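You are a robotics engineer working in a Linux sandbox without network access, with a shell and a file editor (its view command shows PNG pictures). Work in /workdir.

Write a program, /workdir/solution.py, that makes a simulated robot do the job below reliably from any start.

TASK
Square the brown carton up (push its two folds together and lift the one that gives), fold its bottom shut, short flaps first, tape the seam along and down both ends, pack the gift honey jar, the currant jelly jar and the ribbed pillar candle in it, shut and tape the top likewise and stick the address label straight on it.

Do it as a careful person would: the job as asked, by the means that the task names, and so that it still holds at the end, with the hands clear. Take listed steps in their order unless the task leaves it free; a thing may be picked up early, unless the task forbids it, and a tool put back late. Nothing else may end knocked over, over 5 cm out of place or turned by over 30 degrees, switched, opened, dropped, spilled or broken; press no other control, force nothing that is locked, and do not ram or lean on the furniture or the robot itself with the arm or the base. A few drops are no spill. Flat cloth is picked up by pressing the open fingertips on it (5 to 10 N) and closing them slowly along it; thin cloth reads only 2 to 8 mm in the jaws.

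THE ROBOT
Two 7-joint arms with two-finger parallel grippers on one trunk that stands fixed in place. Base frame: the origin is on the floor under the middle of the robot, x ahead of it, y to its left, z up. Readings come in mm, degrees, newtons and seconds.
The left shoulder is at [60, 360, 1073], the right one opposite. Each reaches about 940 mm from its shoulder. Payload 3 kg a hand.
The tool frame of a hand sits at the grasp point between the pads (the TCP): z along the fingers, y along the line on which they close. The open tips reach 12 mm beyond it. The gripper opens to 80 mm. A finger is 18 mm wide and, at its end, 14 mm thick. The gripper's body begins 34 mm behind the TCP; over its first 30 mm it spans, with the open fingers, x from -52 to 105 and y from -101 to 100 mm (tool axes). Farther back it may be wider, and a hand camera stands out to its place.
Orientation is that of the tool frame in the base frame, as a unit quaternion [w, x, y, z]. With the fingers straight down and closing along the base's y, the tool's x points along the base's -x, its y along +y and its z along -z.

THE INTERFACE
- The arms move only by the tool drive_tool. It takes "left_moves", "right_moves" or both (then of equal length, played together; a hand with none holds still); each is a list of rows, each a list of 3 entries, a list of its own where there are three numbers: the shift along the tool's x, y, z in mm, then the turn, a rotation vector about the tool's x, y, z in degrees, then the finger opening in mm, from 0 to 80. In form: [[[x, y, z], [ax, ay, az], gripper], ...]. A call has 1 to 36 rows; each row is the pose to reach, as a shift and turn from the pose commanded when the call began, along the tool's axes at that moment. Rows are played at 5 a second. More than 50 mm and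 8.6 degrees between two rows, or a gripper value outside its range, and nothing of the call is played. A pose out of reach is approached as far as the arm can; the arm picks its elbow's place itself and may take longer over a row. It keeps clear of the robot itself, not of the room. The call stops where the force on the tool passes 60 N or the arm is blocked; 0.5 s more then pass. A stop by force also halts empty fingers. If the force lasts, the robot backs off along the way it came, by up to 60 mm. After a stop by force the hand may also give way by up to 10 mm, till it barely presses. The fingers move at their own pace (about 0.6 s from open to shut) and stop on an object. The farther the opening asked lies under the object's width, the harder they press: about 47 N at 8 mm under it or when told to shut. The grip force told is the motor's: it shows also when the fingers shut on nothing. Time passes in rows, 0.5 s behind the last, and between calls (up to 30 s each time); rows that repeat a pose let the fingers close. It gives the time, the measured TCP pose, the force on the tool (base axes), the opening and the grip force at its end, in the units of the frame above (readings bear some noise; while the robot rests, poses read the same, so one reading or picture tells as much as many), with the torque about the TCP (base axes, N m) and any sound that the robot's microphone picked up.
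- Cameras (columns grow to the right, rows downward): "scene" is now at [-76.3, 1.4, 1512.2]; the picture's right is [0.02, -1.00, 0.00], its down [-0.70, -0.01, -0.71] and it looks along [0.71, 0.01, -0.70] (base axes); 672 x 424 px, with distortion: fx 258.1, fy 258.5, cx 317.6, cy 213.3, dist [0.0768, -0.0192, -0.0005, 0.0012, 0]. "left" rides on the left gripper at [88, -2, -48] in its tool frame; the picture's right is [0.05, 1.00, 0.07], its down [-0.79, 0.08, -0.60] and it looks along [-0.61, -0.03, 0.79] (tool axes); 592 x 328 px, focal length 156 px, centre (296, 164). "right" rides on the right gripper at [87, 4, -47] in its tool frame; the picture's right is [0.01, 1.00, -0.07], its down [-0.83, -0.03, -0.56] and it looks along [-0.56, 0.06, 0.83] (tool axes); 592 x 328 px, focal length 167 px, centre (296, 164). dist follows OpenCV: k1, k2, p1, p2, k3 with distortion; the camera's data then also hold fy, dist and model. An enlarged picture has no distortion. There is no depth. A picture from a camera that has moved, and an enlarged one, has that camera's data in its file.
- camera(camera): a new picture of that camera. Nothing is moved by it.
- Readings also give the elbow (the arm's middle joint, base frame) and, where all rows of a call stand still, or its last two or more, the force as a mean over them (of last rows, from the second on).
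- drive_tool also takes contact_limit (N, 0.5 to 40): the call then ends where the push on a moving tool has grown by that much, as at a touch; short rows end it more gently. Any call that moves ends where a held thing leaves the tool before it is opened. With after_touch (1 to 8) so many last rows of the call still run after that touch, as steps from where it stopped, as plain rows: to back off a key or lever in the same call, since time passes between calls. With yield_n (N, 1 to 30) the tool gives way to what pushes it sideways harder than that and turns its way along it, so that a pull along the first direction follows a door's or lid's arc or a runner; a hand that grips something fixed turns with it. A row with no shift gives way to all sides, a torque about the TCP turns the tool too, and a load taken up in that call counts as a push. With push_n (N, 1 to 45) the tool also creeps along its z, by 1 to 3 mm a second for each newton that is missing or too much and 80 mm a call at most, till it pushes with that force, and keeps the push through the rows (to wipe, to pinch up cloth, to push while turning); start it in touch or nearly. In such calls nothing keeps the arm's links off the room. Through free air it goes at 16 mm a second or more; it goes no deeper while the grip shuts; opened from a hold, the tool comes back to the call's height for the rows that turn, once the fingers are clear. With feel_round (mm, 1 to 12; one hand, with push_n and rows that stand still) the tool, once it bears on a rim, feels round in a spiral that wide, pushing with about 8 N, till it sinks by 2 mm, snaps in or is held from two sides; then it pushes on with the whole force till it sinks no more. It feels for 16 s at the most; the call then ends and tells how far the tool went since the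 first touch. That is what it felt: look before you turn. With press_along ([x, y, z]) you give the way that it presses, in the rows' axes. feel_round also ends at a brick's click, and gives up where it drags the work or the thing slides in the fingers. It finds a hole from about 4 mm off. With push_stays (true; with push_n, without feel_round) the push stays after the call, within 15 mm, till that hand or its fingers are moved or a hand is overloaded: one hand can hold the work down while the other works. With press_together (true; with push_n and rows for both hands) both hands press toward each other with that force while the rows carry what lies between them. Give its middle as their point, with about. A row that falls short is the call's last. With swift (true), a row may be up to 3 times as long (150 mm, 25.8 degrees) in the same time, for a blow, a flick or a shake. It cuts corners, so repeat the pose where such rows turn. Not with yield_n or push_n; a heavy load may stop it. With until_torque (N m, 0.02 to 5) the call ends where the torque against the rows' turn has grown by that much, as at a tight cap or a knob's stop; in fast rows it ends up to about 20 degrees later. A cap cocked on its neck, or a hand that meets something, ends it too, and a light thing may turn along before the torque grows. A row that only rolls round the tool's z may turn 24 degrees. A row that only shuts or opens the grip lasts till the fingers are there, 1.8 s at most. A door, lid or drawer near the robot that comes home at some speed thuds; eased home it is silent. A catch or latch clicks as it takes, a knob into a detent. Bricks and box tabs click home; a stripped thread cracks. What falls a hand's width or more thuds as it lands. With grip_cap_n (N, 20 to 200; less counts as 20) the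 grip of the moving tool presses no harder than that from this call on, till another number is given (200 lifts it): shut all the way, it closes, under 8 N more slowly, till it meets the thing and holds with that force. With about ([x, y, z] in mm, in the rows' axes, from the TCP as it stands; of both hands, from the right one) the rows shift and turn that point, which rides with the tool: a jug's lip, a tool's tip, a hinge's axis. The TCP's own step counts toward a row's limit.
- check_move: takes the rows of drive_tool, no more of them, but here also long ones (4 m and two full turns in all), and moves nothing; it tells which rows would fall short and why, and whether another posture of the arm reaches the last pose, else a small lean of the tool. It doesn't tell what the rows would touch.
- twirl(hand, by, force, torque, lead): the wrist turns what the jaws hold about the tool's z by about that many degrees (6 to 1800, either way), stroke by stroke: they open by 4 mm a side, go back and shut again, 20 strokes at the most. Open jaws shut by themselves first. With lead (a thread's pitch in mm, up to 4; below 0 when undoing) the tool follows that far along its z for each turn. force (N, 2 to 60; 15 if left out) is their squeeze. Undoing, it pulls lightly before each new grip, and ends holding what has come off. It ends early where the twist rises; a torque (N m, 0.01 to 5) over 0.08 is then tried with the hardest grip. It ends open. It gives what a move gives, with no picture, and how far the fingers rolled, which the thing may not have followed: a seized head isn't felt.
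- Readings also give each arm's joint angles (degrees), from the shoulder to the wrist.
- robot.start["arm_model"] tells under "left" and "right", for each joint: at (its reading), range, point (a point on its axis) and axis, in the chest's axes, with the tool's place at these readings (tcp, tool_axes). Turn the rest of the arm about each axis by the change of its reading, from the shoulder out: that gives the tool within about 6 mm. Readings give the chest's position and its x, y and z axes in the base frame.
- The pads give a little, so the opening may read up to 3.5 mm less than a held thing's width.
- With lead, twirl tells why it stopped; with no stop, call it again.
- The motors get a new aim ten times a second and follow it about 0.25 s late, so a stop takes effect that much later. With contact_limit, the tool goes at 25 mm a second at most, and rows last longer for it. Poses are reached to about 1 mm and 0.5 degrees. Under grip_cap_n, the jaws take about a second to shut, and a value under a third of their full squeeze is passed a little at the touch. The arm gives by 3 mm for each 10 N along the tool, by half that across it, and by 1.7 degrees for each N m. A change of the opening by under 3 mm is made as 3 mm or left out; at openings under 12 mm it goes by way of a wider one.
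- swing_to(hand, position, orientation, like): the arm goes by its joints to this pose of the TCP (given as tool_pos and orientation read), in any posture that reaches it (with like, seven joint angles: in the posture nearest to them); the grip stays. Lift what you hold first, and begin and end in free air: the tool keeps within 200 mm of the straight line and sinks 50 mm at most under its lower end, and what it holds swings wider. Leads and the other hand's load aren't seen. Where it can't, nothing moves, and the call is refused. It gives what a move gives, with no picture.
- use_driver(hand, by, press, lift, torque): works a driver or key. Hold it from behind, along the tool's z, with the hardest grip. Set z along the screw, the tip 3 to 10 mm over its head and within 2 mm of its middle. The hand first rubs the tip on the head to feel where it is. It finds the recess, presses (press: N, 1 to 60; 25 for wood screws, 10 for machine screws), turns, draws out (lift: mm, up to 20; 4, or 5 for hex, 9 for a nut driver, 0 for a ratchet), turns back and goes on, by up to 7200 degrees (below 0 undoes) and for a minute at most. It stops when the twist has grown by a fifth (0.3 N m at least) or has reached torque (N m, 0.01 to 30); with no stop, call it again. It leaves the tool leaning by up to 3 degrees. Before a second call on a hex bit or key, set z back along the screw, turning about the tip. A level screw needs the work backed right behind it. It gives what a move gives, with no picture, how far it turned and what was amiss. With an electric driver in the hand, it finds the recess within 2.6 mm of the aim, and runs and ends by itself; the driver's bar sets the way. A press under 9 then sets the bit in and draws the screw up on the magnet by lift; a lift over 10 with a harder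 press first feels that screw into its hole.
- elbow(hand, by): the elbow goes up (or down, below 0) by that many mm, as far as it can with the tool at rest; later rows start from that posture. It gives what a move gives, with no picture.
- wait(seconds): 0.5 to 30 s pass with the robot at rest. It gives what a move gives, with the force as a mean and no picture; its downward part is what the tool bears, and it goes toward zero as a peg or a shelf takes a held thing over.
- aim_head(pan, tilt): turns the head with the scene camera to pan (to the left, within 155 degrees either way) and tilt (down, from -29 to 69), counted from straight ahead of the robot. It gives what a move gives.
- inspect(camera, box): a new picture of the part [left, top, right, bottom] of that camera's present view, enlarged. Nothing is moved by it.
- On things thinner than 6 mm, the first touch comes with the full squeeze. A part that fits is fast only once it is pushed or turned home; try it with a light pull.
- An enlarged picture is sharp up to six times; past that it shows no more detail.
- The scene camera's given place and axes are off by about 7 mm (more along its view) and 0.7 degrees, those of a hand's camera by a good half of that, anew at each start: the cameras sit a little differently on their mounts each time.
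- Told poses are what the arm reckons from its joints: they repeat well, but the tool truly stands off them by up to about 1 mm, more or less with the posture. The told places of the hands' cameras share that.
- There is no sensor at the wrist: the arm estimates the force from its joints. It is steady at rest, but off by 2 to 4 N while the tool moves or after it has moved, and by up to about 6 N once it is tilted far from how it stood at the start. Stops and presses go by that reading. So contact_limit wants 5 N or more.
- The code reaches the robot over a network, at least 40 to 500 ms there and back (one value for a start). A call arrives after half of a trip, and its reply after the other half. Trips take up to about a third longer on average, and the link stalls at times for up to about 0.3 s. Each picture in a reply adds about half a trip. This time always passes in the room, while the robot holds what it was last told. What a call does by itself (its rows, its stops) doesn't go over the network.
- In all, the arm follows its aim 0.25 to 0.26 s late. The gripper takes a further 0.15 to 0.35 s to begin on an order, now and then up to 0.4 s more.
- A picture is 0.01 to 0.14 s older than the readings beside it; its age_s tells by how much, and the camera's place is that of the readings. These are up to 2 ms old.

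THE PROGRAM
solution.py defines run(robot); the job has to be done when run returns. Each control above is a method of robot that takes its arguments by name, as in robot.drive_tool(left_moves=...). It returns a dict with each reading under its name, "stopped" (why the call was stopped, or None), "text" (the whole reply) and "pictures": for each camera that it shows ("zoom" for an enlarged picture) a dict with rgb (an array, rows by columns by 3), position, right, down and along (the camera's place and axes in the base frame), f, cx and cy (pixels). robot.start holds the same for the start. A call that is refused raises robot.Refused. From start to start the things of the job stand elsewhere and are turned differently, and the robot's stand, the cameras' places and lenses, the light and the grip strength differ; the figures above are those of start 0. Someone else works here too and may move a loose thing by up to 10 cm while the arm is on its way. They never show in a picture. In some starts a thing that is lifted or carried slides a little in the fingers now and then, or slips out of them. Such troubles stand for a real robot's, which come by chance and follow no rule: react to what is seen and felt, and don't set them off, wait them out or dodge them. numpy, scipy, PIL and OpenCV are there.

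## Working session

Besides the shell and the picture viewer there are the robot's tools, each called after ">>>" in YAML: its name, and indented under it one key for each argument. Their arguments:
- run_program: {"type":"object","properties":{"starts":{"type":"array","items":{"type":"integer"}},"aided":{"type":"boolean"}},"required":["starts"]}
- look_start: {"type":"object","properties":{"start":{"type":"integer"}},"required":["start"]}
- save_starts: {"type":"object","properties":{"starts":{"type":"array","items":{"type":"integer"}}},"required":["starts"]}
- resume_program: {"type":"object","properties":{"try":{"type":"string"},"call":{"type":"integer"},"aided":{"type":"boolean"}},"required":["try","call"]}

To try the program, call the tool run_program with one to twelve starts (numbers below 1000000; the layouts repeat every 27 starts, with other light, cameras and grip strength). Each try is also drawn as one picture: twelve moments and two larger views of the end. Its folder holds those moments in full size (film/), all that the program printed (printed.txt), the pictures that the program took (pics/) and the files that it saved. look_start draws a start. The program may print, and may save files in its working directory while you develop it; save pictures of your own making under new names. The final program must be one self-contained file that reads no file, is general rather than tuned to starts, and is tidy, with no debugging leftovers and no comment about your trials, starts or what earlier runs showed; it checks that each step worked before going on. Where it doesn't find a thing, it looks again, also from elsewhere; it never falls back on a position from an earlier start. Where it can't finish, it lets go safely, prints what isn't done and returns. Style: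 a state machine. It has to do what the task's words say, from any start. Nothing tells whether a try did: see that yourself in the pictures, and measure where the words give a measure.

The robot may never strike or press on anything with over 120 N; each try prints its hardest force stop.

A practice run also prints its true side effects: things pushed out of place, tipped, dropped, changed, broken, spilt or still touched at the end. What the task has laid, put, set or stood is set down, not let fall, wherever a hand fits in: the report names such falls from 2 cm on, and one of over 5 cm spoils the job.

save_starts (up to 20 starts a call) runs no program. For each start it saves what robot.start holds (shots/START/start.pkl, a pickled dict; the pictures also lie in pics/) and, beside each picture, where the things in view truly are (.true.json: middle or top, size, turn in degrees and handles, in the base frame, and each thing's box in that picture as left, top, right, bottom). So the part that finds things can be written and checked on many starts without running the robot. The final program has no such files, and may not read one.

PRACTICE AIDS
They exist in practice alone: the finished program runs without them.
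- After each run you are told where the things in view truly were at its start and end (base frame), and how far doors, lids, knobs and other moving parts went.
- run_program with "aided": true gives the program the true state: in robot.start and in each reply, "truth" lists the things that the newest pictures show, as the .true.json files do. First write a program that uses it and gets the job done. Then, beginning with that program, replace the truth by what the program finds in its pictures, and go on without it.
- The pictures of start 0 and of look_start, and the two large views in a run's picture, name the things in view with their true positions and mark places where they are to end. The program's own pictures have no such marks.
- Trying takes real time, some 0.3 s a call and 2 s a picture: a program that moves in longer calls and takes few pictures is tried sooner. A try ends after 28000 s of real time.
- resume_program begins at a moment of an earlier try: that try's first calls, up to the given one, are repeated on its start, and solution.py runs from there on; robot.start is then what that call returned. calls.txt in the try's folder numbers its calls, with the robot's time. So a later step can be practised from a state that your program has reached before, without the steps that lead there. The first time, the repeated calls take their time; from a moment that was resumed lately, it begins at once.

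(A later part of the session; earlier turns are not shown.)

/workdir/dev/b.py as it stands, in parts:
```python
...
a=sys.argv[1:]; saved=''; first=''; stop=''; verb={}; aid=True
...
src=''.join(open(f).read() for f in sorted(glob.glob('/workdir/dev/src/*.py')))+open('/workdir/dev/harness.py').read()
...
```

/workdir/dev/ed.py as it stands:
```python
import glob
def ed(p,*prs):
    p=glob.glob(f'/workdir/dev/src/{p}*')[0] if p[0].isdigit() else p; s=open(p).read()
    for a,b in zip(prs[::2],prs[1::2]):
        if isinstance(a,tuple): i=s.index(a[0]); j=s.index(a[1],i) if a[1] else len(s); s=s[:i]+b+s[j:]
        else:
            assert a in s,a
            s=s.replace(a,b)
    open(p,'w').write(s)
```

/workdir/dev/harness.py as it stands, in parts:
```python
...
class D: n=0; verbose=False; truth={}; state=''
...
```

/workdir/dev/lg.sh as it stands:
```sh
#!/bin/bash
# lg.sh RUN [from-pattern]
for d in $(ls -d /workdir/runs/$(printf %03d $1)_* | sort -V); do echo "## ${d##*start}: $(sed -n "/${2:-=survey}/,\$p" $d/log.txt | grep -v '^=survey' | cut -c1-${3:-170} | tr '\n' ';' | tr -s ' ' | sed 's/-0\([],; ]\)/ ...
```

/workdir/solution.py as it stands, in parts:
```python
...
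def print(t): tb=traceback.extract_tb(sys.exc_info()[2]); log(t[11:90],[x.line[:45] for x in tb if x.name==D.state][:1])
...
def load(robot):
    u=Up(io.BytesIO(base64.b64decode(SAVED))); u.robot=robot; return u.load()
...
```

```bash
cd /workdir/dev && cat src/58_room.py harness.py aid.py; python -c "import pyflakes" ; python -c "import pylint"; python --version
```

```text
# ---------------------------------------------------------------- room on the table

SHOULDERS = {"left": vec(60, 360), "right": vec(60, -360)}
HANDIEST, WORK_YAW, LYING_YAW = vec(660, -150), -26.0, -63.0
NUDGES = list(product((LEFT, FAR), (0, 30, -30, 60, -60), (30, 60, 90, 120)))


def stretch(hand, point):
    return norm(point[:2] - SHOULDERS[hand])


def hand_balls(script):
    """Balls that cover the hands all through a script."""
    balls = []
    for pose in filter(None, (pose for part in script.values() for pair in part for pose in pair)):
        hand = np.vstack([HAND_BALLS, [[0, side * (pose.gap / 2 + 7), 2, 10] for side in (-1, 1)]])
        balls.append(np.c_[pose.p + hand[:, :3] @ pose.R.T, hand[:, 3]])
    return np.vstack(balls)


def card_balls(*shapes):
    return np.pad(edge_marks(np.vstack(shapes))[0][::5], ((0, 0), (0, 1)))


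def room(balls, posts):
    """How far balls stay from each of some upright posts (x, y, top, radius)."""
    beside = np.linalg.norm(balls[:, None, :2] - posts[:, :2], axis=2) - posts[:, 3]
    above = balls[:, None, 2] - posts[:, 2]
    return (np.where(above > 0, np.hypot(np.maximum(beside, 0), above), beside) - balls[:, 3:]).min(0)


def goods_posts(places):
    return np.array([[*place + Z * 70, 27] for place in places]).reshape(-1, 4)


@dataclass
class Opening:
    """How the flat carton is to be opened: the nudge due first, where it is to lie, and the room that all this takes."""
    nudge: dict | None
    lying: Box
    balls: np.ndarray


class Layout:
    """Finds room for the work between the table's edge, the label's feeder and the tape gun."""

    def __init__(self, edge, label, gun):
        self.edge = edge
        feeder = [[*label.at(along, across), 22] for along in (-14, 26, 66) for across in (-40, 0, 40)]
        feeder += [[*label.at(-38, across), 20] for across in (-20, 20)]
        parts = ((37, 8, 56), (105, -35, 25), (139, -54, 14), (-40, -18, 18), (-90, -18, 16), (-140, -18, 16))
        self.fixtures = np.array(feeder + [[*gun.at(along, across, 54), radius] for along, across, radius in parts])
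        self.spot, self.work_balls = self._work_spot()

    def inside(self, point):
        return (point - self.edge.c) @ self.edge.u

    def _work_spot(self):
        """Where the carton is to stand, and balls for all that comes low over the table there."""
        high, low = (Box(vec(*HANDIEST, self.edge.c[2] + up), WORK_YAW) for up in (ON_FLAPS, ON_BOTTOM))
        shut = card_balls(slabs(low, [90] * 4, [90] * 4))
        work = np.vstack([shut, card_balls(slabs(low, (-42, 0, -100, -120), [90] * 4)), [*low.at(170, 0, 20), 35],
                          hand_balls(flip_script(high, low, (16, 0), 0)), hand_balls(spread_script(low, low, True)),
                          hand_balls(long_flaps_script(low, (0, 0, -55, -70), (1, 1), 0))])

        def cost(shift):
            moved = vec(*shift, 0, 0)
            c = low.c + moved[:3]
            faults = (4 - room(work + moved, self.fixtures).min(), 22 - room(shut + moved, self.fixtures).min(),
                      stretch("left", c) - 822, stretch("right", c) - 665, (122 - self.inside(c)) / 2)
            return norm(moved * (1.5, 1, 0, 0)) + 5 * np.maximum(faults, 0).sum()

        shift = vec(*min(product(range(-30, 51, 10), range(-110, 41, 10)), key=cost), 0, 0)
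        return low.at(up=-ON_BOTTOM) + shift[:3], work + shift

    def _lying_places(self, flat):
        """Places where the carton may come to lie as it is opened, each with its cost."""
        if stretch("left", flat.at(-110)) < 785 and stretch("right", flat.at(282)) < 810:
            for shift in product((0, 35, -35, -70), (0, 40, -40, -80)):
                c = flat.c + vec(*shift, 0)
                if c[0] > 590 and c[1] > -300 and stretch("right", c) < 675 and self.inside(c) > 90:
                    yield norm(shift) / 70 + ((flat.yaw - LYING_YAW) / 35) ** 2, Box(c, LYING_YAW)

    def openings(self, flat):
        """The ways to open the flat carton that keep clear of the fixtures, the easiest first."""
        ways, front = [], [(0, [], flat)]
        for _ in range(3):
            ways += [(cost + more, nudges, end, lying) for cost, nudges, end in front for more, lying in self._lying_places(end)]
            front = [(cost + 1 + nudge[2] / 200 + abs(nudge[1]) / 200, nudges + [(start, *nudge)], end)
                     for cost, nudges, start in front if len(nudges) < 2 for nudge in NUDGES
                     if self.inside((end := nudged(start, *nudge)).at(80)) > 85 and self._can_nudge(start, *nudge[:2])]
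        least = np.minimum(room(card_balls(lying_slabs(flat)), self.fixtures) - 6, 8)
        for _, nudges, end, lying in sorted(ways, key=lambda way: way[0]):
            shapes = [start for start, *_ in nudges[1:]] + [end, lying, replace(lying, corner=141)]
            cards = card_balls(*map(lying_slabs, shapes))
            if (room(cards, self.fixtures) > least).all():
                scripts = [nudge_script(*nudge) for nudge in nudges] + [square_script(end, lying)]
                hands = np.vstack([hand_balls(script) for script in scripts])
                if room(hands, self.fixtures).min() > 6:
                    yield Opening(scripts[0] if nudges else None, lying, np.vstack([cards, hands]))

    def _can_nudge(self, flat, wall, offset):
        point = flat_edge(flat, wall, offset)
        return stretch("right", point) < 890 and room(np.array([[*point, 20]]), self.fixtures).min() > 0


# ================= development harness =================
import pickle, base64, traceback, sys, os
np.set_printoptions(suppress=True, precision=0, linewidth=200)
_log=open('log.txt','w')
def log(*a):
    _log.write(' '.join(str(x) for x in a)+'\n'); _log.flush()
def print(t): tb=traceback.extract_tb(sys.exc_info()[2]); log(t[11:90],[x.line[:45] for x in tb if x.name==D.state][:1])
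class D: n=0; verbose=False; truth={}; state=''
def fmt(v,k=0): return ','.join(f'{x:.{k}f}' for x in v)
_call=Bot.call
def call(s,name,**k):
    o=_call(s,name,**k); D.n+=1
    if 'truth' in o:
        t=o['truth']; t=t.get('things',t) if isinstance(t,dict) else t
        if name in('camera','inspect','aim_head'): D.truth={x['name']:x for x in t}
    extra=[l[:90] for l in o.get('text','').split('\n') if l.startswith(('heard','the ')) and (D.verbose or l!='heard: rip')]
    if o.get('stopped') and (D.verbose or 'as much as' not in o['stopped']): extra.append('TOUCH' if 'as much as' in o['stopped'] else 'STOP '+o['stopped'][10:85])
    if name=='drive_tool' and (D.verbose or extra):
        f=sys._getframe(1)
        if not extra and 'bear' in [x.name for x in traceback.extract_stack(limit=8)]: return o
        while f.f_code.co_name in('_play','move','go','both','shift','jaws','touch','call'): f=f.f_back
        if extra or f.f_code.co_name not in('swing','park'): log(f' [{D.n}] {f.f_code.co_name}:{f.f_lineno-getattr(f.f_code,"co_firstlineno")}',*[f"{h[0]} {fmt(o[h+'_tool_pos'])} F{fmt(o[h+'_force'])} g{o[h+'_finger_gap']:.0f}" for h in HANDS if h+'_moves' in k or D.verbose==2],*extra)
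    elif extra: log(f' [{D.n}]',name,*extra)
    return o
Bot.call=call
_plan=Bot.plan
def plan(s,*a,**k):
    p=_plan(s,*a,**k)
    if p.margin<4 or D.verbose: log(f'   plan {p.choice}/{len(a[0])} margin {p.margin:.0f}')
    return p
Bot.plan=plan
def carton(tag=''):
    T=D.truth; out=[]
    for k,t in T.items():
        if 'now' in t and (abs(t['now'])>1.5 and 'back wall' not in k and 'right wall' not in k): out.append(k[13:].replace(' bottom flap','B').replace(' top flap','T').replace(' wall','W')+f"={t['now']:.0f}")
    c=T.get('brown carton'); i=T.get('brown carton inside')
    log('   ',tag,' '.join(sorted(out)),(fmt(c['centre']),c['yaw'],c['tilt']) if c else '', (fmt(i['top']),i['yaw']) if i else '')
def peek(bot,pt=None,half=250,cam='scene'):
    o=bot.call('camera',camera=cam)
    if pt is not None:
        P=o['pictures'][cam]; q=np.array([P['right'],P['down'],P['along']])@(pt-P['position']); H,W=P['rgb'].shape[:2]
        u=P['cx']+P['f']*q[0]/q[2]; v=P['cy']+P['f']*q[1]/q[2]; w=P['f']*half/q[2]; h=w*H/W; T=D.truth
        bot.call('inspect',camera=cam,box=[int(x) for x in(max(0,u-w),max(0,v-h),min(W,u+w),min(H,v+h))]); D.truth={**D.truth,**T}
def corner_truth():
    T=D.truth; return T['brown carton left wall']['now'] if 'brown carton left wall' in T else T['brown carton right wall']['now'] if 'brown carton right wall' in T else 88
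def run(robot):
    if SAVED:
        job,D.n,state=load(robot); state=START or state
    else: job=Job(robot); state='prepare'
    try:
        while state not in('end',STOP_AT):
            save(job,state); D.verbose=VERBOSE.get(state,0); D.state=state
            log(f'={state}@{D.n}')
            state=job.step(state) if hasattr(job,'step') else getattr(job,state)()
        save(job,state); log(f'== {state} @{D.n} t={job.bot.now["clock"]:.0f}')
    except Exception:
        e=sys.exc_info(); log('EXC',repr(e[1]),[f'{x.name}:{x.lineno}' for x in traceback.extract_tb(e[2])][1:],[l for l in job.bot.now.get('text','').split('\n') if not l.startswith(('left_','right_','clock','chest','head'))]); log(job.bot.joints('left'),job.bot.joints('right'))
    peek(job.bot,getattr(job,'box',Box(vec(670,-170,850),0)).c,330); carton('end')
import io
class Pk(pickle.Pickler):
    def persistent_id(s,o):
        if o is s.robot: return 'robot'
        if isinstance(o,Good): return {CANDLE:'CANDLE',HONEY:'HONEY',JELLY:'JELLY'}[o]
        if isinstance(o,type) and globals().get(o.__name__) is o and o.__module__==Job.__module__: return o.__name__
class Up(pickle.Unpickler):
    def persistent_load(s,k): return s.robot if k=='robot' else globals()[k]
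def save(job,state):
    now=job.bot.now; job.bot.now={k:v for k,v in now.items() if k not in('pictures','truth','text')}
    with open(f'st_{D.n:04d}_{state}.pkl','wb') as f:
        p=Pk(f); p.robot=job.bot.robot; p.dump((job,D.n,state))
    job.bot.now=now
def load(robot):
    u=Up(io.BytesIO(base64.b64decode(SAVED))); u.robot=robot; return u.load()
def true_upright(guess,flaps,bottom):
    T=D.truth; th=corner_truth()
    if 'brown carton inside' in T: c=T['brown carton inside']; p=vec(*c['top'])
    else: c=T['brown carton']; p=min((vec(*c['centre'])+k*81.5*heading(c['yaw']+90) for k in(1,-1)),key=lambda q:norm(q-guess.c))
    p=p+heading(c['yaw'])*163*cos(th)/2; p[2]=guess.c[2]
    names=[f'brown carton {w} {"bottom" if bottom else "top"} flap' for w in(('left','right','back','front') if bottom else('left','right','front','back'))]
    return Box(p,guess.yaw+wrap(c['yaw']-guess.yaw,180),th if bottom else 180-th),vec(*[T[n]['now'] if n in T else np.nan for n in names]),c['tilt']
def cmp(name,s,a,r):
    T=D.truth
    if name=='lying_carton':
        c=T['brown carton inside']; t=Box(Box(vec(*c['top']),c['yaw']).at(0,42,-83),c['yaw'],corner_truth())
        return f'{fmt(t.c[:2])},{t.yaw:.0f},{t.corner:.0f}'+(f' e {fmt(r.c-t.c)},{r.yaw-t.yaw:.0f},{r.corner-t.corner:.0f}' if r else ''),None
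    if name=='upright_carton':
        t,f,tilt=true_upright(a[0],a[1],a[0].c[2]>s.table+100); bad=not r or norm(r[0].c-t.c)>7 or abs(r[0].yaw-t.yaw)>3 or np.nanmax(np.r_[0,abs(r[1]-f)])>12
        return f'{fmt(t.c[:2])},{t.yaw:.0f},{t.corner:.0f} [{fmt(f)}]'+(f' tilt {tilt}' if 3<abs(tilt)<177 else '')+(f' e {fmt((r[0].c-t.c)[:2])},{r[0].yaw-t.yaw:.0f},{r[0].corner-t.corner:.0f} [{fmt(np.where(np.isnan(f),r[1],r[1]-f))}]' if r else ''),bad and not 10<abs(tilt)<170 and (t,np.where(np.isnan(f),a[1],f))
    if name[:4]=='good':
        t=next(t for k,t in T.items() if a[1].name in k); p=vec(*t['centre'][:2],a[2][2])
        return f'{a[1].name[:3]} '+(f'e {fmt((r-p)[:2])}' if r is not None else str(t['centre'])+str(t['tilt'])),None
    t=T['address label' if name=='label' else 'red tape gun']
    return f'e {fmt((r.c-t["centre"])[:2])},{wrap(r.yaw-t["yaw"],90):.0f}',None
_fit=fit_slabs
def fit_slabs(*a):
    r=_fit(*a); D.fit=r[1]; return r
_look=Eyes.look
def look(s,*a,**k):
    v=_look(s,*a,**k); D.views.append(v); return v
Eyes.look=look; D.views=[]; D.fit=0
def packv(v): return dict(v.picture,rgb=cv2.imencode('.png',v.picture['rgb'])[1],axes=v.axes,eye=v.eye)
def plain(x): return ('V',packv(x)) if isinstance(x,View) else ('B',x.c,x.yaw,x.corner) if isinstance(x,Box) else ('G',x.name) if isinstance(x,Good) else x
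def watch(name):
    f=getattr(Eyes,name)
    def g(s,*a,**k):
        D.views=[]; r=err=sub=None; D.fit=0
        try: r=f(s,*a,**k)
        except Trouble as e: err=e
        try: txt,sub=cmp(name,s,a,r)
        except Exception as e: b=r[0] if isinstance(r,tuple) else r; txt=f'? {fmt(b.c[:2])},{b.yaw:.0f},{b.corner:.0f}' if isinstance(b,Box) else '?'; txt+=f' [{fmt(r[1])}]' if isinstance(r,tuple) else ''
        small=' e ' in ' '+txt and name!='upright_carton' and max(abs(float(x)) for x in txt.split('e ')[-1].split(',')[:4])<(9 if name=='good_below' else 5) and not (name[0:2]=='ly' and r.corner>9)
        if not small and not (name=='gun' and r): log(f'   {name[:4]} {txt}'+(f' fit {D.fit:.2f}' if D.fit else '')+(' FAIL' if err else '')+(f' SUBST@{D.n}' if sub else ''))
        pickle.dump(dict(name=name,args=[plain(x) for x in a],views=[packv(v) for v in D.views],table=s.table,balls=s.arm_balls(),truth=D.truth),open(f'see_{D.n:04d}_{name}_{a[1].name[:3] if name[:4]=="good" else ""}.pkl','wb'))
        if sub: return sub
        if err: raise err
        return r
    setattr(Eyes,name,g)
for _n in('lying_carton','upright_carton','label','gun','good','good_below'): watch(_n)
_cal=Eyes.calibrate
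def calibrate(s,cam,si):
    r=_cal(s,cam,si); log('   cal',cam,r,len(si),fmt(s.mounts[cam],1)); return r
Eyes.calibrate=calibrate
Python 3.13.15Traceback (most recent call last):
  File "<string>", line 1, in <module>
    import pyflakes
ModuleNotFoundError: No module named 'pyflakes'
Traceback (most recent call last):
  File "<string>", line 1, in <module>
    import pylint
ModuleNotFoundError: No module named 'pylint'
```

```bash
cd /workdir/dev && python - <<'E'
from ed import ed
ed('10','from collections import Counter\n','from collections import Counter\nfrom contextlib import suppress\n')
E
cat > lint.py <<'E'
import ast,sys,dis,builtins,types,glob
def lint(src,full=False):
    g={'__name__':'m'}; code=compile(src,'s','exec'); tree=ast.parse(src)
    top=set(dir(builtins))
    for i in dis.get_instructions(code):
        if i.opname in('STORE_NAME','STORE_GLOBAL'): top.add(i.argval)
    used=set(); bad=[]
    def walk(c):
        loc={i.argval for i in dis.get_instructions(c) if i.opname=='STORE_NAME'}
        for i in dis.get_instructions(c):
            if i.opname in('LOAD_GLOBAL','LOAD_NAME'):
                used.add(i.argval)
                if i.argval not in top|loc|{'__annotations__'}: bad.append(('undefined',i.argval,i.positions.lineno))
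        for k in c.co_consts:
            if isinstance(k,types.CodeType): walk(k)
    walk(code)
    defs={n.name for n in ast.walk(tree) if isinstance(n,ast.FunctionDef)}|{n.attr for n in ast.walk(tree) if isinstance(n,ast.Attribute) and isinstance(n.ctx,ast.Store)}|{n.id for c in ast.walk(tree) if isinstance(c,ast.ClassDef) for s in c.body if not isinstance(s,ast.FunctionDef) for n in ast.walk(s) if isinstance(n,ast.Name) and isinstance(n.ctx,ast.Store)}
    for n in ast.walk(tree):
        if isinstance(n,ast.Attribute) and isinstance(n.ctx,ast.Load):
            o=n.value; nm=o.id if isinstance(o,ast.Name) else o.attr if isinstance(o,ast.Attribute) else ''
            if nm in('self','bot','eyes','box','view','layout','run','opening','good') and n.attr not in defs|{'robot'}: bad.append(('attr',nm+'.'+n.attr,n.lineno))
    if full:
        bad+=[('unused',k) for k in top-set(dir(builtins))-used-{'run'}]
        attrs={n.attr for n in ast.walk(tree) if isinstance(n,ast.Attribute) and isinstance(n.ctx,ast.Load)}|{n.value for n in ast.walk(tree) if isinstance(n,ast.Constant)}|{n.id for n in ast.walk(tree) if isinstance(n,ast.Name) and isinstance(n.ctx,ast.Load)}
        bad+=[('unused attr',k) for k in defs-attrs-{'__init__'}]
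        for f in ast.walk(tree):
            if isinstance(f,ast.FunctionDef):
                st={n.id for n in ast.walk(f) if isinstance(n,ast.Name) and isinstance(n.ctx,ast.Store)}|{a.arg for a in f.args.args}; ld={n.id for n in ast.walk(f) if isinstance(n,ast.Name) and isinstance(n.ctx,ast.Load)}
                bad+=[('unused local',f.name,k) for k in st-ld-{'_','self'}]
        bad+=[('long',i+1,len(l)) for i,l in enumerate(src.split('\n')) if len(l)>120][:full]
    return bad
if __name__=='__main__':
    print(lint(''.join(open(f).read() for f in sorted(glob.glob('/workdir/dev/src/*.py'))),int((sys.argv+[1])[1])))
E
cat >> b.py <<'E'
from lint import lint
print(lint(open('/workdir/solution.py').read()) or 'ok')
E
python b.py; python lint.py; python - <<'E'
import pickle,glob
f=sorted(glob.glob('/workdir/runs/070_*start0/see*upright*'))[-1]
d=pickle.load(open(f,'rb')); print(f,list(d['truth']))
E
```

```text
ok
[('unused attr', 'turned'), ('long', 517, 123)]
/workdir/runs/070_start0/see_0269_upright_carton_.pkl ['brown carton', 'gift honey jar', 'brown carton inside', 'currant jelly jar', 'ribbed pillar candle', 'address label']
```

```bash
cd /workdir/dev && python - <<'E'
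s=open('aid.py').read()
s=s.replace("for n in names]),c['tilt']","for n in names]),T['brown carton']['tilt']").replace("        if sub: return sub\n","").replace("f' SUBST@{D.n}'","f' BAD@{D.n}'")
open('aid.py','w').write(s)
E
python b.py
```

```text
ok
```

>>> run_program:
  starts: [3,6,13,17,0,8]
  aided: true

```text
start 3: the program ran to its end; ended at 561 s after 275 calls; force stops 0; side effects: none; picture: runs/074_start3/film.png
truly, at the start (base frame, mm): brown carton middle [680.0, -236.0, 741.0], turned -79.0 degrees; gift honey jar middle [690.0, -37.0, 774.0], turned 170.0 degrees; brown carton inside top [639.0, -245.0, 823.0], turned -79.0 degrees; currant jelly jar middle [639.0, 101.0, 774.0], turned -45.0 degrees; ribbed pillar candle middle [598.0, 13.0, 769.0], turned 45.0 degrees; address label middle [861.0, -31.0, 815.0], turned -98.0 degrees; brown carton left bottom flap middle [591.0, -224.0, 748.0], turned to 0.0 degrees (shut 90.0, open 0.0); brown carton front bottom flap middle [593.0, -254.0, 741.0], turned to 0.0 degrees (shut 90.0, open 0.0); brown carton back bottom flap middle [625.0, -411.0, 751.0], turned to 0.0 degrees (shut 90.0, open 0.0); brown carton left wall middle [674.0, -207.0, 748.0], turned to 2.0 degrees (shut 90.0, open 0.0); brown carton back wall middle [712.0, -393.0, 751.0], turned to 178.0 degrees (shut 90.0, open 0.0)
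truly, at the end (base frame, mm): brown carton middle [499.0, -147.0, 863.0], turned -77.0 degrees; gift honey jar middle [591.0, 267.0, 775.0], turned 170.0 degrees; brown carton inside top [577.0, -129.0, 908.0], turned -77.0 degrees; currant jelly jar middle [639.0, 101.0, 774.0], turned -45.0 degrees; ribbed pillar candle middle [586.0, 172.0, 769.0], turned 45.0 degrees; address label middle [861.0, -31.0, 815.0], turned -98.0 degrees
truly, parts that move: brown carton left bottom flap turns from 90 (shut) to 0 (open) degrees: 0 at the start, 0 to 114.5 on the way, 86.8 at the end; brown carton front bottom flap turns from 90 (shut) to 0 (open) degrees: 0 at the start, -133.8 to 90.3 on the way, 19.7 at the end; brown carton back bottom flap turns from 90 (shut) to 0 (open) degrees: 0 at the start, -2.7 to 90.3 on the way, 51.8 at the end; brown carton left wall turns from 90 (shut) to 0 (open) degrees: 2 at the start, 2 to 135 on the way, 89.3 at the end; brown carton back wall turns from 90 (shut) to 0 (open) degrees: 178 at the start, 45 to 178 on the way, 90.7 at the end; brown carton back top flap turns from 90 (shut) to 0 (open) degrees: 0 at the start, -0.9 to 5.9 on the way, 0.7 at the end; brown carton front top flap turns from 90 (shut) to 0 (open) degrees: 0 at the start, -2.8 to 4.9 on the way, 0.5 at the end; brown carton left top flap turns from 90 (shut) to 0 (open) degrees: 0 at the start, 0 to 0.2 on the way, 0.2 at the end

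start 6: the program ran to its end; ended at 678 s after 298 calls; force stops 0; side effects: none; picture: runs/074_start6/film.png
truly, at the start (base frame, mm): brown carton middle [717.0, -391.0, 748.0], turned -71.0 degrees; gift honey jar middle [776.0, 47.0, 782.0], turned 165.0 degrees; brown carton inside top [677.0, -405.0, 830.0], turned -71.0 degrees; currant jelly jar middle [683.0, 3.0, 782.0], turned 177.0 degrees; ribbed pillar candle middle [695.0, -139.0, 777.0], turned 160.0 degrees; address label middle [871.0, -102.0, 822.0], turned -94.0 degrees; brown carton left bottom flap middle [626.0, -390.0, 755.0], turned to 0.0 degrees (shut 90.0, open 0.0); brown carton front bottom flap middle [633.0, -420.0, 748.0], turned to 0.0 degrees (shut 90.0, open 0.0); brown carton back bottom flap middle [685.0, -571.0, 758.0], turned to 0.0 degrees (shut 90.0, open 0.0); brown carton left wall middle [707.0, -363.0, 755.0], turned to 2.0 degrees (shut 90.0, open 0.0); label feeder middle [897.0, -104.0, 784.0], turned -94.0 degrees; brown carton back wall middle [769.0, -542.0, 758.0], turned to 178.0 degrees (shut 90.0, open 0.0); parcel string ball middle [876.0, 200.0, 777.0], turned -80.0 degrees; brown carton left top flap middle [787.0, -335.0, 755.0], turned to 0.0 degrees (shut 90.0, open 0.0); brown carton front top flap middle [801.0, -362.0, 748.0], turned to 0.0 degrees (shut 90.0, open 0.0); brown carton back top flap middle [853.0, -513.0, 758.0], turned to 0.0 degrees (shut 90.0, open 0.0)
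truly, at the end (base frame, mm): brown carton middle [555.0, -200.0, 876.0], turned -21.0 degrees; gift honey jar middle [776.0, 47.0, 782.0], turned 165.0 degrees; brown carton inside top [585.0, -124.0, 918.0], turned -21.0 degrees; currant jelly jar middle [653.0, 84.0, 782.0], turned 177.0 degrees; ribbed pillar candle middle [676.0, 177.0, 777.0], turned 160.0 degrees; address label middle [871.0, -102.0, 822.0], turned -94.0 degrees
truly, parts that move: brown carton left bottom flap turns from 90 (shut) to 0 (open) degrees: 0 at the start, -0.2 to 112.7 on the way, 90 at the end; brown carton front bottom flap turns from 90 (shut) to 0 (open) degrees: 0 at the start, -135.1 to 90.3 on the way, 90.1 at the end; brown carton back bottom flap turns from 90 (shut) to 0 (open) degrees: 0 at the start, -3 to 90.3 on the way, 90.3 at the end; brown carton left wall turns from 90 (shut) to 0 (open) degrees: 2 at the start, 2 to 135 on the way, 87.6 at the end; brown carton back wall turns from 90 (shut) to 0 (open) degrees: 178 at the start, 45 to 178 on the way, 92.4 at the end; brown carton left top flap turns from 90 (shut) to 0 (open) degrees: 0 at the start, 0 to 0 on the way, 0 at the end; brown carton front top flap turns from 90 (shut) to 0 (open) degrees: 0 at the start, -0.8 to 5.1 on the way, -0.2 at the end; brown carton back top flap turns from 90 (shut) to 0 (open) degrees: 0 at the start, -7.6 to 2.6 on the way, -5.1 at the end

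start 13: the program ran to its end; ended at 228 s after 109 calls; force stops 0; side effects: none; picture: runs/074_start13/film.png
truly, at the start (base frame, mm): gift honey jar middle [698.0, 105.0, 773.0], turned 61.0 degrees; brown carton inside top [683.0, -311.0, 821.0], turned -97.0 degrees; currant jelly jar middle [591.0, 45.0, 773.0], turned -144.0 degrees; ribbed pillar candle middle [569.0, -91.0, 768.0], turned -152.0 degrees; address label middle [782.0, -66.0, 813.0], turned -80.0 degrees; brown carton back bottom flap middle [616.0, -464.0, 749.0], turned to 0.0 degrees (shut 90.0, open 0.0); brown carton right bottom flap middle [616.0, -494.0, 742.0], turned to -0.0 degrees (shut 90.0, open 0.0); brown carton front bottom flap middle [636.0, -305.0, 740.0], turned to 0.0 degrees (shut 90.0, open 0.0); brown carton back wall middle [704.0, -475.0, 749.0], turned to 178.0 degrees (shut 90.0, open 0.0); brown carton left bottom flap middle [644.0, -276.0, 746.0], turned to 0.0 degrees (shut 90.0, open 0.0); brown carton left wall middle [728.0, -286.0, 746.0], turned to 2.0 degrees (shut 90.0, open 0.0); brown carton back top flap middle [793.0, -486.0, 749.0], turned to 0.0 degrees (shut 90.0, open 0.0)
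truly, at the end (base frame, mm): brown carton middle [585.0, -377.0, 740.0], turned -25.0 degrees; gift honey jar middle [698.0, 105.0, 773.0], turned 61.0 degrees; brown carton inside top [567.0, -416.0, 821.0], turned -25.0 degrees; currant jelly jar middle [622.0, 122.0, 773.0], turned -145.0 degrees; ribbed pillar candle middle [630.0, 212.0, 768.0], turned -153.0 degrees; address label middle [782.0, -66.0, 813.0], turned -80.0 degrees; brown carton back bottom flap middle [574.0, -470.0, 901.0], turned to 0.1 degrees (shut 90.0, open 0.0)
truly, parts that move: brown carton back bottom flap turns from 90 (shut) to 0 (open) degrees: 0 at the start, -5.8 to 0.3 on the way, 0.1 at the end; brown carton right bottom flap turns from 90 (shut) to 0 (open) degrees: -0 at the start, -0 to -0 on the way, -0 at the end; brown carton front bottom flap turns from 90 (shut) to 0 (open) degrees: 0 at the start, 0 to 0.1 on the way, 0.1 at the end; brown carton back wall turns from 90 (shut) to 0 (open) degrees: 178 at the start, 45 to 178 on the way, 95.9 at the end; brown carton left bottom flap turns from 90 (shut) to 0 (open) degrees: 0 at the start, 0 to 0 on the way, 0 at the end; brown carton left wall turns from 90 (shut) to 0 (open) degrees: 2 at the start, 2 to 135 on the way, 84.1 at the end; brown carton back top flap turns from 90 (shut) to 0 (open) degrees: 0 at the start, -0.3 to 0.5 on the way, -0.3 at the end; brown carton front top flap turns from 90 (shut) to 0 (open) degrees: 0 at the start, 0 to 3.9 on the way, 2.2 at the end

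start 17: the program ran to its end; ended at 754 s after 351 calls; force stops 0; side effects: none; picture: runs/074_start17/film.png
truly, at the start (base frame, mm): gift honey jar middle [710.0, 127.0, 773.0], turned -62.0 degrees; brown carton inside top [684.0, -120.0, 821.0], turned -81.0 degrees; currant jelly jar middle [751.0, 347.0, 773.0], turned -91.0 degrees; ribbed pillar candle middle [637.0, 105.0, 768.0], turned -123.0 degrees; address label middle [871.0, 158.0, 813.0], turned -89.0 degrees; brown carton left bottom flap middle [638.0, -96.0, 746.0], turned to 0.0 degrees (shut 90.0, open 0.0); brown carton front bottom flap middle [638.0, -127.0, 740.0], turned to 0.0 degrees (shut 90.0, open 0.0); brown carton back bottom flap middle [662.0, -285.0, 749.0], turned to 0.0 degrees (shut 90.0, open 0.0); brown carton right bottom flap middle [671.0, -314.0, 742.0], turned to -0.0 degrees (shut 90.0, open 0.0); brown carton left wall middle [722.0, -83.0, 746.0], turned to 2.0 degrees (shut 90.0, open 0.0); brown carton back wall middle [750.0, -271.0, 749.0], turned to 178.0 degrees (shut 90.0, open 0.0); parcel string ball middle [750.0, 454.0, 768.0], turned -117.0 degrees; brown carton left top flap middle [805.0, -71.0, 746.0], turned to 0.0 degrees (shut 90.0, open 0.0); brown carton front top flap middle [814.0, -100.0, 740.0], turned to 0.0 degrees (shut 90.0, open 0.0)
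truly, at the end (base frame, mm): brown carton middle [590.0, -156.0, 867.0], turned -22.0 degrees; gift honey jar middle [630.0, 305.0, 773.0], turned -63.0 degrees; brown carton inside top [620.0, -80.0, 909.0], turned -22.0 degrees; currant jelly jar middle [751.0, 347.0, 773.0], turned -91.0 degrees; ribbed pillar candle middle [629.0, 197.0, 768.0], turned -123.0 degrees; address label middle [871.0, 158.0, 813.0], turned -89.0 degrees
truly, parts that move: brown carton left bottom flap turns from 90 (shut) to 0 (open) degrees: 0 at the start, -0.1 to 114.9 on the way, 90 at the end; brown carton front bottom flap turns from 90 (shut) to 0 (open) degrees: 0 at the start, -134.1 to 90.3 on the way, 90.2 at the end; brown carton back bottom flap turns from 90 (shut) to 0 (open) degrees: 0 at the start, -2.9 to 90.3 on the way, 90.3 at the end; brown carton right bottom flap turns from 90 (shut) to 0 (open) degrees: -0 at the start, -0 to 111.4 on the way, 90 at the end; brown carton left wall turns from 90 (shut) to 0 (open) degrees: 2 at the start, 2 to 135 on the way, 87.6 at the end; brown carton back wall turns from 90 (shut) to 0 (open) degrees: 178 at the start, 45 to 178 on the way, 92.4 at the end; brown carton left top flap turns from 90 (shut) to 0 (open) degrees: 0 at the start, 0 to 0.1 on the way, 0.1 at the end; brown carton front top flap turns from 90 (shut) to 0 (open) degrees: 0 at the start, -2.9 to 4.8 on the way, -0.6 at the end

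start 0: the program ran to its end; ended at 364 s after 174 calls; force stops 0; side effects: none; picture: runs/074_start0/film.png
truly, at the start (base frame, mm): brown carton middle [772.0, -215.0, 745.0], turned -96.0 degrees; gift honey jar middle [678.0, 147.0, 778.0], turned 37.0 degrees; brown carton inside top [730.0, -211.0, 826.0], turned -96.0 degrees; currant jelly jar middle [652.0, -59.0, 778.0], turned 50.0 degrees; ribbed pillar candle middle [758.0, 200.0, 773.0], turned -77.0 degrees; address label middle [835.0, 16.0, 818.0], turned -85.0 degrees; brown carton back bottom flap middle [666.0, -365.0, 754.0], turned to 0.0 degrees (shut 90.0, open 0.0); parcel string ball middle [819.0, 265.0, 773.0], turned -55.0 degrees; brown carton right bottom flap middle [667.0, -395.0, 747.0], turned to -0.0 degrees (shut 90.0, open 0.0); brown carton front bottom flap middle [683.0, -206.0, 745.0], turned to 0.0 degrees (shut 90.0, open 0.0); brown carton left bottom flap middle [691.0, -176.0, 751.0], turned to 0.0 degrees (shut 90.0, open 0.0); brown carton back wall middle [755.0, -374.0, 754.0], turned to 178.0 degrees (shut 90.0, open 0.0)
truly, at the end (base frame, mm): brown carton middle [647.0, -210.0, 872.0], turned -22.0 degrees; gift honey jar middle [678.0, 147.0, 778.0], turned 37.0 degrees; brown carton inside top [678.0, -134.0, 914.0], turned -22.0 degrees; currant jelly jar middle [585.0, 162.0, 778.0], turned 48.0 degrees; ribbed pillar candle middle [758.0, 200.0, 773.0], turned -77.0 degrees; address label middle [835.0, 16.0, 818.0], turned -85.0 degrees
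truly, parts that move: brown carton back bottom flap turns from 90 (shut) to 0 (open) degrees: 0 at the start, -5.3 to 0.4 on the way, -1.5 at the end; brown carton right bottom flap turns from 90 (shut) to 0 (open) degrees: -0 at the start, -0 to 71.2 on the way, 40 at the end; brown carton front bottom flap turns from 90 (shut) to 0 (open) degrees: 0 at the start, -133.2 to 0.4 on the way, -68.8 at the end; brown carton left bottom flap turns from 90 (shut) to 0 (open) degrees: 0 at the start, 0 to 1.8 on the way, 0.8 at the end; brown carton back wall turns from 90 (shut) to 0 (open) degrees: 178 at the start, 45 to 178 on the way, 93.9 at the end; brown carton back top flap turns from 90 (shut) to 0 (open) degrees: 0 at the start, 0 to 2 on the way, 1.6 at the end; brown carton left wall turns from 90 (shut) to 0 (open) degrees: 2 at the start, 2 to 135 on the way, 86.1 at the end; brown carton front top flap turns from 90 (shut) to 0 (open) degrees: 0 at the start, -0.1 to 10.5 on the way, -0.1 at the end

start 8: the program ran to its end; ended at 1199 s after 524 calls; force stops 0; side effects: none; picture: runs/074_start8/film.png
truly, at the start (base frame, mm): gift honey jar middle [812.0, 178.0, 784.0], turned 29.0 degrees; brown carton inside top [691.0, -146.0, 832.0], turned -109.0 degrees; currant jelly jar middle [626.0, 36.0, 784.0], turned -145.0 degrees; ribbed pillar candle middle [718.0, 15.0, 779.0], turned 138.0 degrees; address label middle [864.0, 39.0, 824.0], turned -96.0 degrees; brown carton back bottom flap middle [594.0, -281.0, 760.0], turned to 0.0 degrees (shut 90.0, open 0.0); parcel string ball middle [877.0, 343.0, 779.0], turned -80.0 degrees; brown carton right bottom flap middle [587.0, -311.0, 753.0], turned to -0.0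 degrees (shut 90.0, open 0.0); brown carton front bottom flap middle [646.0, -130.0, 750.0], turned to 0.0 degrees (shut 90.0, open 0.0); brown carton back wall middle [678.0, -310.0, 760.0], turned to 178.0 degrees (shut 90.0, open 0.0); brown carton left bottom flap middle [660.0, -103.0, 757.0], turned to 0.0 degrees (shut 90.0, open 0.0); label feeder middle [889.0, 37.0, 786.0], turned -96.0 degrees; brown carton left wall middle [740.0, -131.0, 757.0], turned to 2.0 degrees (shut 90.0, open 0.0)
truly, at the end (base frame, mm): brown carton middle [723.0, -83.0, 799.0], turned -32.0 degrees; gift honey jar middle [692.0, -169.0, 789.0], turned 24.0 degrees; brown carton inside top [680.0, -152.0, 757.0], turned -32.0 degrees; currant jelly jar middle [635.0, -135.0, 791.0], turned -153.0 degrees; ribbed pillar candle middle [699.0, -117.0, 782.0], turned 130.0 degrees; address label middle [694.0, -118.0, 849.0], turned -122.0 degrees
truly, parts that move: brown carton back bottom flap turns from 90 (shut) to 0 (open) degrees: 0 at the start, -2.7 to 90.3 on the way, 90 at the end; brown carton right bottom flap turns from 90 (shut) to 0 (open) degrees: -0 at the start, -0 to 112 on the way, 89.7 at the end; brown carton front bottom flap turns from 90 (shut) to 0 (open) degrees: 0 at the start, -134.1 to 90.3 on the way, 90 at the end; brown carton back wall turns from 90 (shut) to 0 (open) degrees: 178 at the start, 45 to 178 on the way, 91.4 at the end; brown carton left bottom flap turns from 90 (shut) to 0 (open) degrees: 0 at the start, 0 to 114.5 on the way, 89.7 at the end; brown carton left wall turns from 90 (shut) to 0 (open) degrees: 2 at the start, 2 to 135 on the way, 88.6 at the end; brown carton back top flap turns from 90 (shut) to 0 (open) degrees: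 0 at the start, -132 to 90.3 on the way, 90.1 at the end; brown carton front top flap turns from 90 (shut) to 0 (open) degrees: 0 at the start, -97.3 to 90.3 on the way, 90.2 at the end
```

```bash
cd /workdir/dev; ./lg.sh 74 =survey 140
```

```text
## 0: =clear_way@24; [31] carry:16 l 652,-60,825 F0,0,1 g37 STOP row 3 (left hand): the held thing left the tool; the commanded pose is now;clear_way: stopped in row 3 (left hand): the held thing left the tool; the comm ['self.move_aside(min(self.in_way, key=lambda g'];=clear_way@41;=nudge@63;=square@75; lyin 682,-226,-69,88 e 1,0,0,0,-6 .48;=stand_up@93; 687,-144,-26,88 [nan,nan,nan,nan] tilt 90 e 9,-4,0,-7 [0,0,0,0] .52;=spread@105; 678,-137,-18,88 [nan,nan,nan,nan] tilt 90 e 9,-4,1,-4 [-1,1,0,-72] .54;=fold_short@123;fold_short: a hand met something in its way ['bot.gently(script["crease first"], 30)'];=fold_short@138;fold_short: a hand met something in its way ['bot.gently(script["crease first"], 30)'];=fold_short@155;fold_short: a hand met something in its way ['bot.gently(script["crease first"], 30)'];== end @172 t=364; end ('647,-210,872', -22.0, 90) ('678,-134,914', -22.0);
## 3: =clear_way@24;=clear_way@45;=square@67; lyin 678,-237,-63,88 e 1,0,-1,0,-6 .57;=stand_up@85; 668,-146,-26,88 [nan,nan,nan,nan] tilt 90 e 7,-4,0,-6 [-1,1,-1,0] .59;=spread@97; 652,-147,-18,88 [nan,nan,nan,nan] tilt 90 e 9,-4,0,-6 [-1,1,-1,-71] .64;=fold_short@116; 662,-145,-28,88 [nan,nan,nan,nan] tilt 90 e -1,0,1,0 [60,58,-1,-69] .56;=fold_long@138; 670,-151,-26,88 [90,nan,90,90] tilt 90 e 0,0,0,0 [0,90,1,4] .47;=fetch_gun@162;=tape@175; [213] tape:13 r 700,-667,890 F-1,0,-2 g22 the left forearm leant on something, up to 4 N; 639,-130,-90,88 [nan,nan,nan,nan] tilt 90 .18 FAIL;tape: the carton does not stand where it should ['require(min(self.see(90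, 90, 88, 88, doubts=('];=fold_long@222;fold_long: the right hand finds nothing firm to press on ['bot.bear("right", 18)'];=fold_long@245;fold_long: the right hand finds nothing firm to press on ['bot.bear("right", 26)'];=fold_long@260;fold_long: the right hand finds nothing firm to press on ['bot.bear("right", 26)'];== end @273 t=561; end ('499,-147,863', -77.0, 88) ('577,-129,908', -77.0);
## 6: =clear_way@24;=clear_way@45;=nudge@67;=nudge@79;=square@91; lyin 654,-309,-62,88 e 0,0,-1,0,-5 .60;=stand_up@109; 676,-182,-26,88 [nan,nan,nan,nan] tilt 90 e 7,-4,0,-5 [-1,0,0,0] .64;=spread@121; 661,-177,-19,88 [nan,nan,nan,nan] tilt 90 e 8,-4,0,-6 [-1,0,-1,-72] .62;=fold_short@140; 672,-176,-28,88 [nan,nan,nan,nan] tilt 90 e -2,1,0,0 [58,57,-1,-71] .59;=fold_long@162; 670,-187,-28,88 [90,90,90,90] tilt 90 e 0,0,1,0 [0,0,0,3] .51;=fetch_gun@183;=tape@196; [223] descend:2 r 426,-60,1053 F-2,-1,10 g25 heard: rip, rip; [224] find_wall:3 r 474,-86,1052 F-1,0,8 g25 heard: rip, rip, rip;tape: the gun's roller finds no end wall ['run.descend()']; [225] put_back:2 r 681,-766,857 F-1,0,-4 g22 heard: snap;=fold_long@232;fold_long: the right hand finds nothing firm to press on ['bot.bear("right", 18)'];=fold_long@257;fold_long: the right hand finds nothing firm to press on ['bot.bear("right", 18)'];=fold_long@281;fold_long: the right hand finds nothing firm to press on ['bot.bear("right", 26)'];== end @296 t=678; end ('555,-200,876', -21.0, 90) ('585,-124,918', -21.0);
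## 8: =clear_way@24;=clear_way@34;=clear_way@55;=nudge@77;=square@89; lyin 656,-152,-63,88 e 0,1,0,0,-5 .49;=stand_up@107; 687,-153,-26,88 [nan,nan,nan,nan] tilt 90 e 7,-3,0,-5 [-1,1,0,0] .59;=spread@119; 672,-148,-19,88 [nan,nan,nan,nan] tilt 90 e 8,-3,0,-5 [-1,1,0,-72] .60;=fold_short@137; 682,-147,-28,88 [nan,nan,nan,nan] tilt 90 e -2,1,0,0 [60,58,0,-70] .54;=fold_long@158; 682,-147,-28,89 [90,90,90,90] tilt 90 e -1,0,0,0 [0,0,1,3] .49;=fetch_gun@180;=tape@193; [233] tape:13 r 664,-601,912 F1,-1,-3 g22 heard: snap; 681,-146,-28,88 [nan,nan,nan,nan] tilt 90 e 1,2,1,1 [90,90,94,96] .46;=turn_over@241; 693,-184,-14,92 [nan,nan,nan,nan] tilt 90 e -1,1,0,-1 [12,2,0,-1] .59;=spread@261; 678,-155,-28,92 [nan,nan,nan,nan] tilt 90 e 0,1,0,0 [-18,2,-52,-71] .57;=pack@285; plan -1/0 margin -inf;=pack@304; 685,-177,-23,92 [nan,nan,nan,nan] tilt 90 e 0,1,0,0 [-18,2,-52,-70] .61;=pack@323; 685,-177,-23,92 [nan,nan,nan,nan] tilt 90 e 0,1,0,0 [-18,2,-52,-70] .62;=pack@342; plan 0/6 margin -10;=pack@361; 685,-177,-23,92 [nan,nan,nan,nan] tilt 90 e 0,1,0,-1 [-18,2,-52,-70] .60;=fold_short@380; 680,-151,-30,92 [nan,nan,nan,nan] tilt 90 e -3,2,0,-1 [52,52,-49,-70] .57;=fold_long@405; 680,-153,-32,92 [90,90,90,90] tilt 90 e -3,2,1,-1 [0,0,1,-1] .45;=fetch_gun@427;=tape@440; [446] press:2 r 802,-228,1019 F4,-2,-7 g23 heard: snap, rip; [473] press:2 r 461,-19,952 F-4,4,-7 g23 heard: rip, snap, rip; [481] tape:13 r 664,-600,916 F0,-2,-3 g22 heard: snap; 682,-154,-32,92 [nan,nan,nan,nan] tilt 90 e -4,2,0,-1 [90,90,88,90] .43;=make_room@489;=take_label@491;=stick_label@496;== end @522 t=1198; end ('723,-83,799', -32.0, 90) ('680,-152,757', -32.0);
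## 13: =clear_way@24;=clear_way@34;=nudge@55;=nudge@67;=square@79; lyin 653,-293,-63,88 e 0,0,0,0,-4 .56;=stand_up@97;stand_up: the right hand fell short ['bot.both(script["raise"], hold=2)'];=find_carton@107;EXC AttributeError("'Job' object has no attribute 'find_carton'") ['step:1513'] [];[ 23. -39. -23. 117. -14. 99. 2.] [-15. -34. 0. 118. -0. 96. -15.]; end ('585,-377,740', -25.0, 0) ('567,-416,821', -25.0);
## 17: =clear_way@24; good pil [629.0, 197.0, 768.0]0 FAIL;=clear_way@45; [54] carry:17 l 710,124,902 F0,0,0 g2 STOP row 4 (left hand): the held thing left the tool; the commanded pose is now;clear_way: stopped in row 4 (left hand): the held thing left the tool; the comm ['self.move_aside(min(self.in_way, key=lambda g']; good pil [629.0, 197.0, 768.0]0 FAIL;=clear_way@64; good pil [629.0, 197.0, 768.0]0 FAIL;=nudge@86; good pil [629.0, 197.0, 768.0]0 FAIL;=square@98; lyin 710,-173,-63,88 e 0,0,0,0,-7 .53;=stand_up@116; 696,-147,-26,88 [nan,nan,nan,nan] tilt 90 e 8,-6,0,-6 [-1,0,0,0] .62;=spread@128; 679,-146,-18,88 [nan,nan,nan,nan] tilt 90 e 10,-5,0,-7 [-1,0,-1,-74] .61;=fold_short@147; 694,-145,-27,88 [nan,nan,nan,nan] tilt 90 e -2,-1,0,0 [60,57,-1,-72] .55;=fold_long@169; 697,-147,-24,88 [90,90,90,90] tilt 90 e 1,0,1,0 [0,0,1,3] .50;=fetch_gun@192; [202] fetch_gun:17 r 780,-525,845 F2,-2,2 g0 STOP row 5 (right hand): the held thing left the tool; the commanded pose is no;fetch_gun: stopped in row 5 (right hand): the held thing left the tool; the com ['bot.both(script["lift"], step=20)'];=fold_long@210; 703,-144,-27,88 [90,90,90,90] tilt 90 e 1,0,0,0 [0,0,2,2] .49;=fetch_gun@234;=tape@247; [275] descend:2 r 450,-19,1035 F1,0,6 g26 heard: rip, rip; [276] find_wall:3 r 498,-42,1034 F0,2,6 g26 heard: rip, rip, rip;tape: the gun's roller finds no end wall ['run.descend()'];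 [277] put_back:2 r 785,-544,871 F3,-1,-4 g22 heard: rip, snap;=fold_long@284;fold_long: the right hand finds nothing firm to press on ['bot.bear("right", 18)'];=fold_long@309;fold_long: the right hand finds nothing firm to press on ['bot.bear("right", 18)'];=fold_long@334;fold_long: the right hand finds nothing firm to press on ['bot.bear("right", 26)'];== end @349 t=753; end ('590,-156,867', -22.0, 90) ('620,-80,909', -22.0);
```

View /workdir/runs/074_start8/film.png

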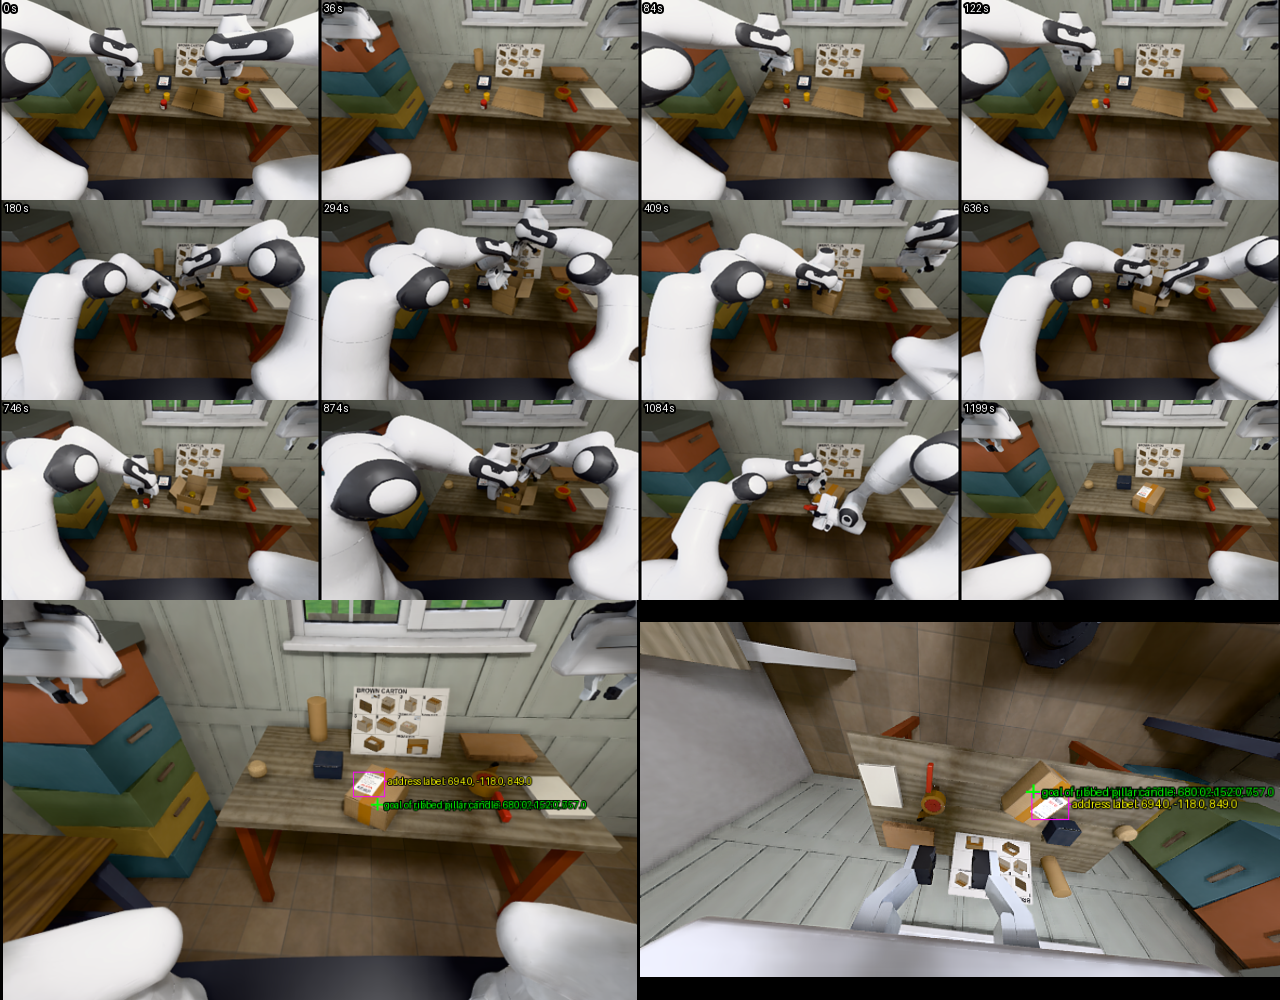

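```bash
cd /workdir/dev && cat mont.py; for s in 8 3 6 17; do ls /workdir/runs/074_start$s/pics | grep png | tail -1; done; python mont.py $(for s in 8 3 6 17; do ls /workdir/runs/074_start$s/pics/*.png | tail -1; done)
```

```text
#!/usr/bin/env python3
"""mont.py [-c cols] [-w width] files/ids... -> /tmp/m.png (ids are picture numbers in the latest run)"""
import sys,glob,os
from PIL import Image,ImageDraw
a=sys.argv[1:]; cols=2; w=672; run=sorted(glob.glob('/workdir/runs/*'),key=lambda s:int(os.path.basename(s).split('_')[0]))[-1]; out='/tmp/m.png'
while a and a[0].startswith('-'):
    if a[0]=='-c': cols=int(a[1])
    if a[0]=='-w': w=int(a[1])
    if a[0]=='-o': out=a[1]
    if a[0]=='-r': run=glob.glob('/workdir/runs/%03d_*'%int(a[1]))[0]
    a=a[2:]
fs=[]
allp=sorted(glob.glob(run+'/pics/*.png'),key=lambda s:int(os.path.basename(s).split('_')[0]))
for x in a:
    if x=='all': fs+=[f for f in allp if not os.path.basename(f).startswith('000')]
    elif x.startswith('last'): fs+=allp[-int(x[4:]):]
    elif x.isdigit(): fs+=sorted(glob.glob(run+'/pics/%03d_*.png'%int(x)))
    elif os.path.exists(x): fs.append(x)
    else: fs+=sorted(glob.glob(run+'/'+x))
ims=[]
for f in fs:
    im=Image.open(f).convert('RGB'); im=im.resize((w,int(im.height*w/im.width)),Image.LANCZOS)
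    d=ImageDraw.Draw(im); t=os.path.basename(f)[:-4]; d.rectangle([0,0,6*len(t)+4,11],fill='black'); d.text((2,0),t,fill='yellow'); ims.append(im)
rows=[ims[i:i+cols] for i in range(0,len(ims),cols)]
M=Image.new('RGB',(w*min(cols,len(ims)),sum(max(i.height for i in r) for r in rows))); y=0
for r in rows:
    for k,i in enumerate(r): M.paste(i,(k*w,y))
    y+=max(i.height for i in r)
M.save(out); print(run,M.size,[os.path.basename(f) for f in fs])
583_zoom.png
321_zoom.png
345_zoom.png
402_zoom.png
/workdir/runs/074_start8 (1344, 844) ['583_zoom.png', '321_zoom.png', '345_zoom.png', '402_zoom.png']
```

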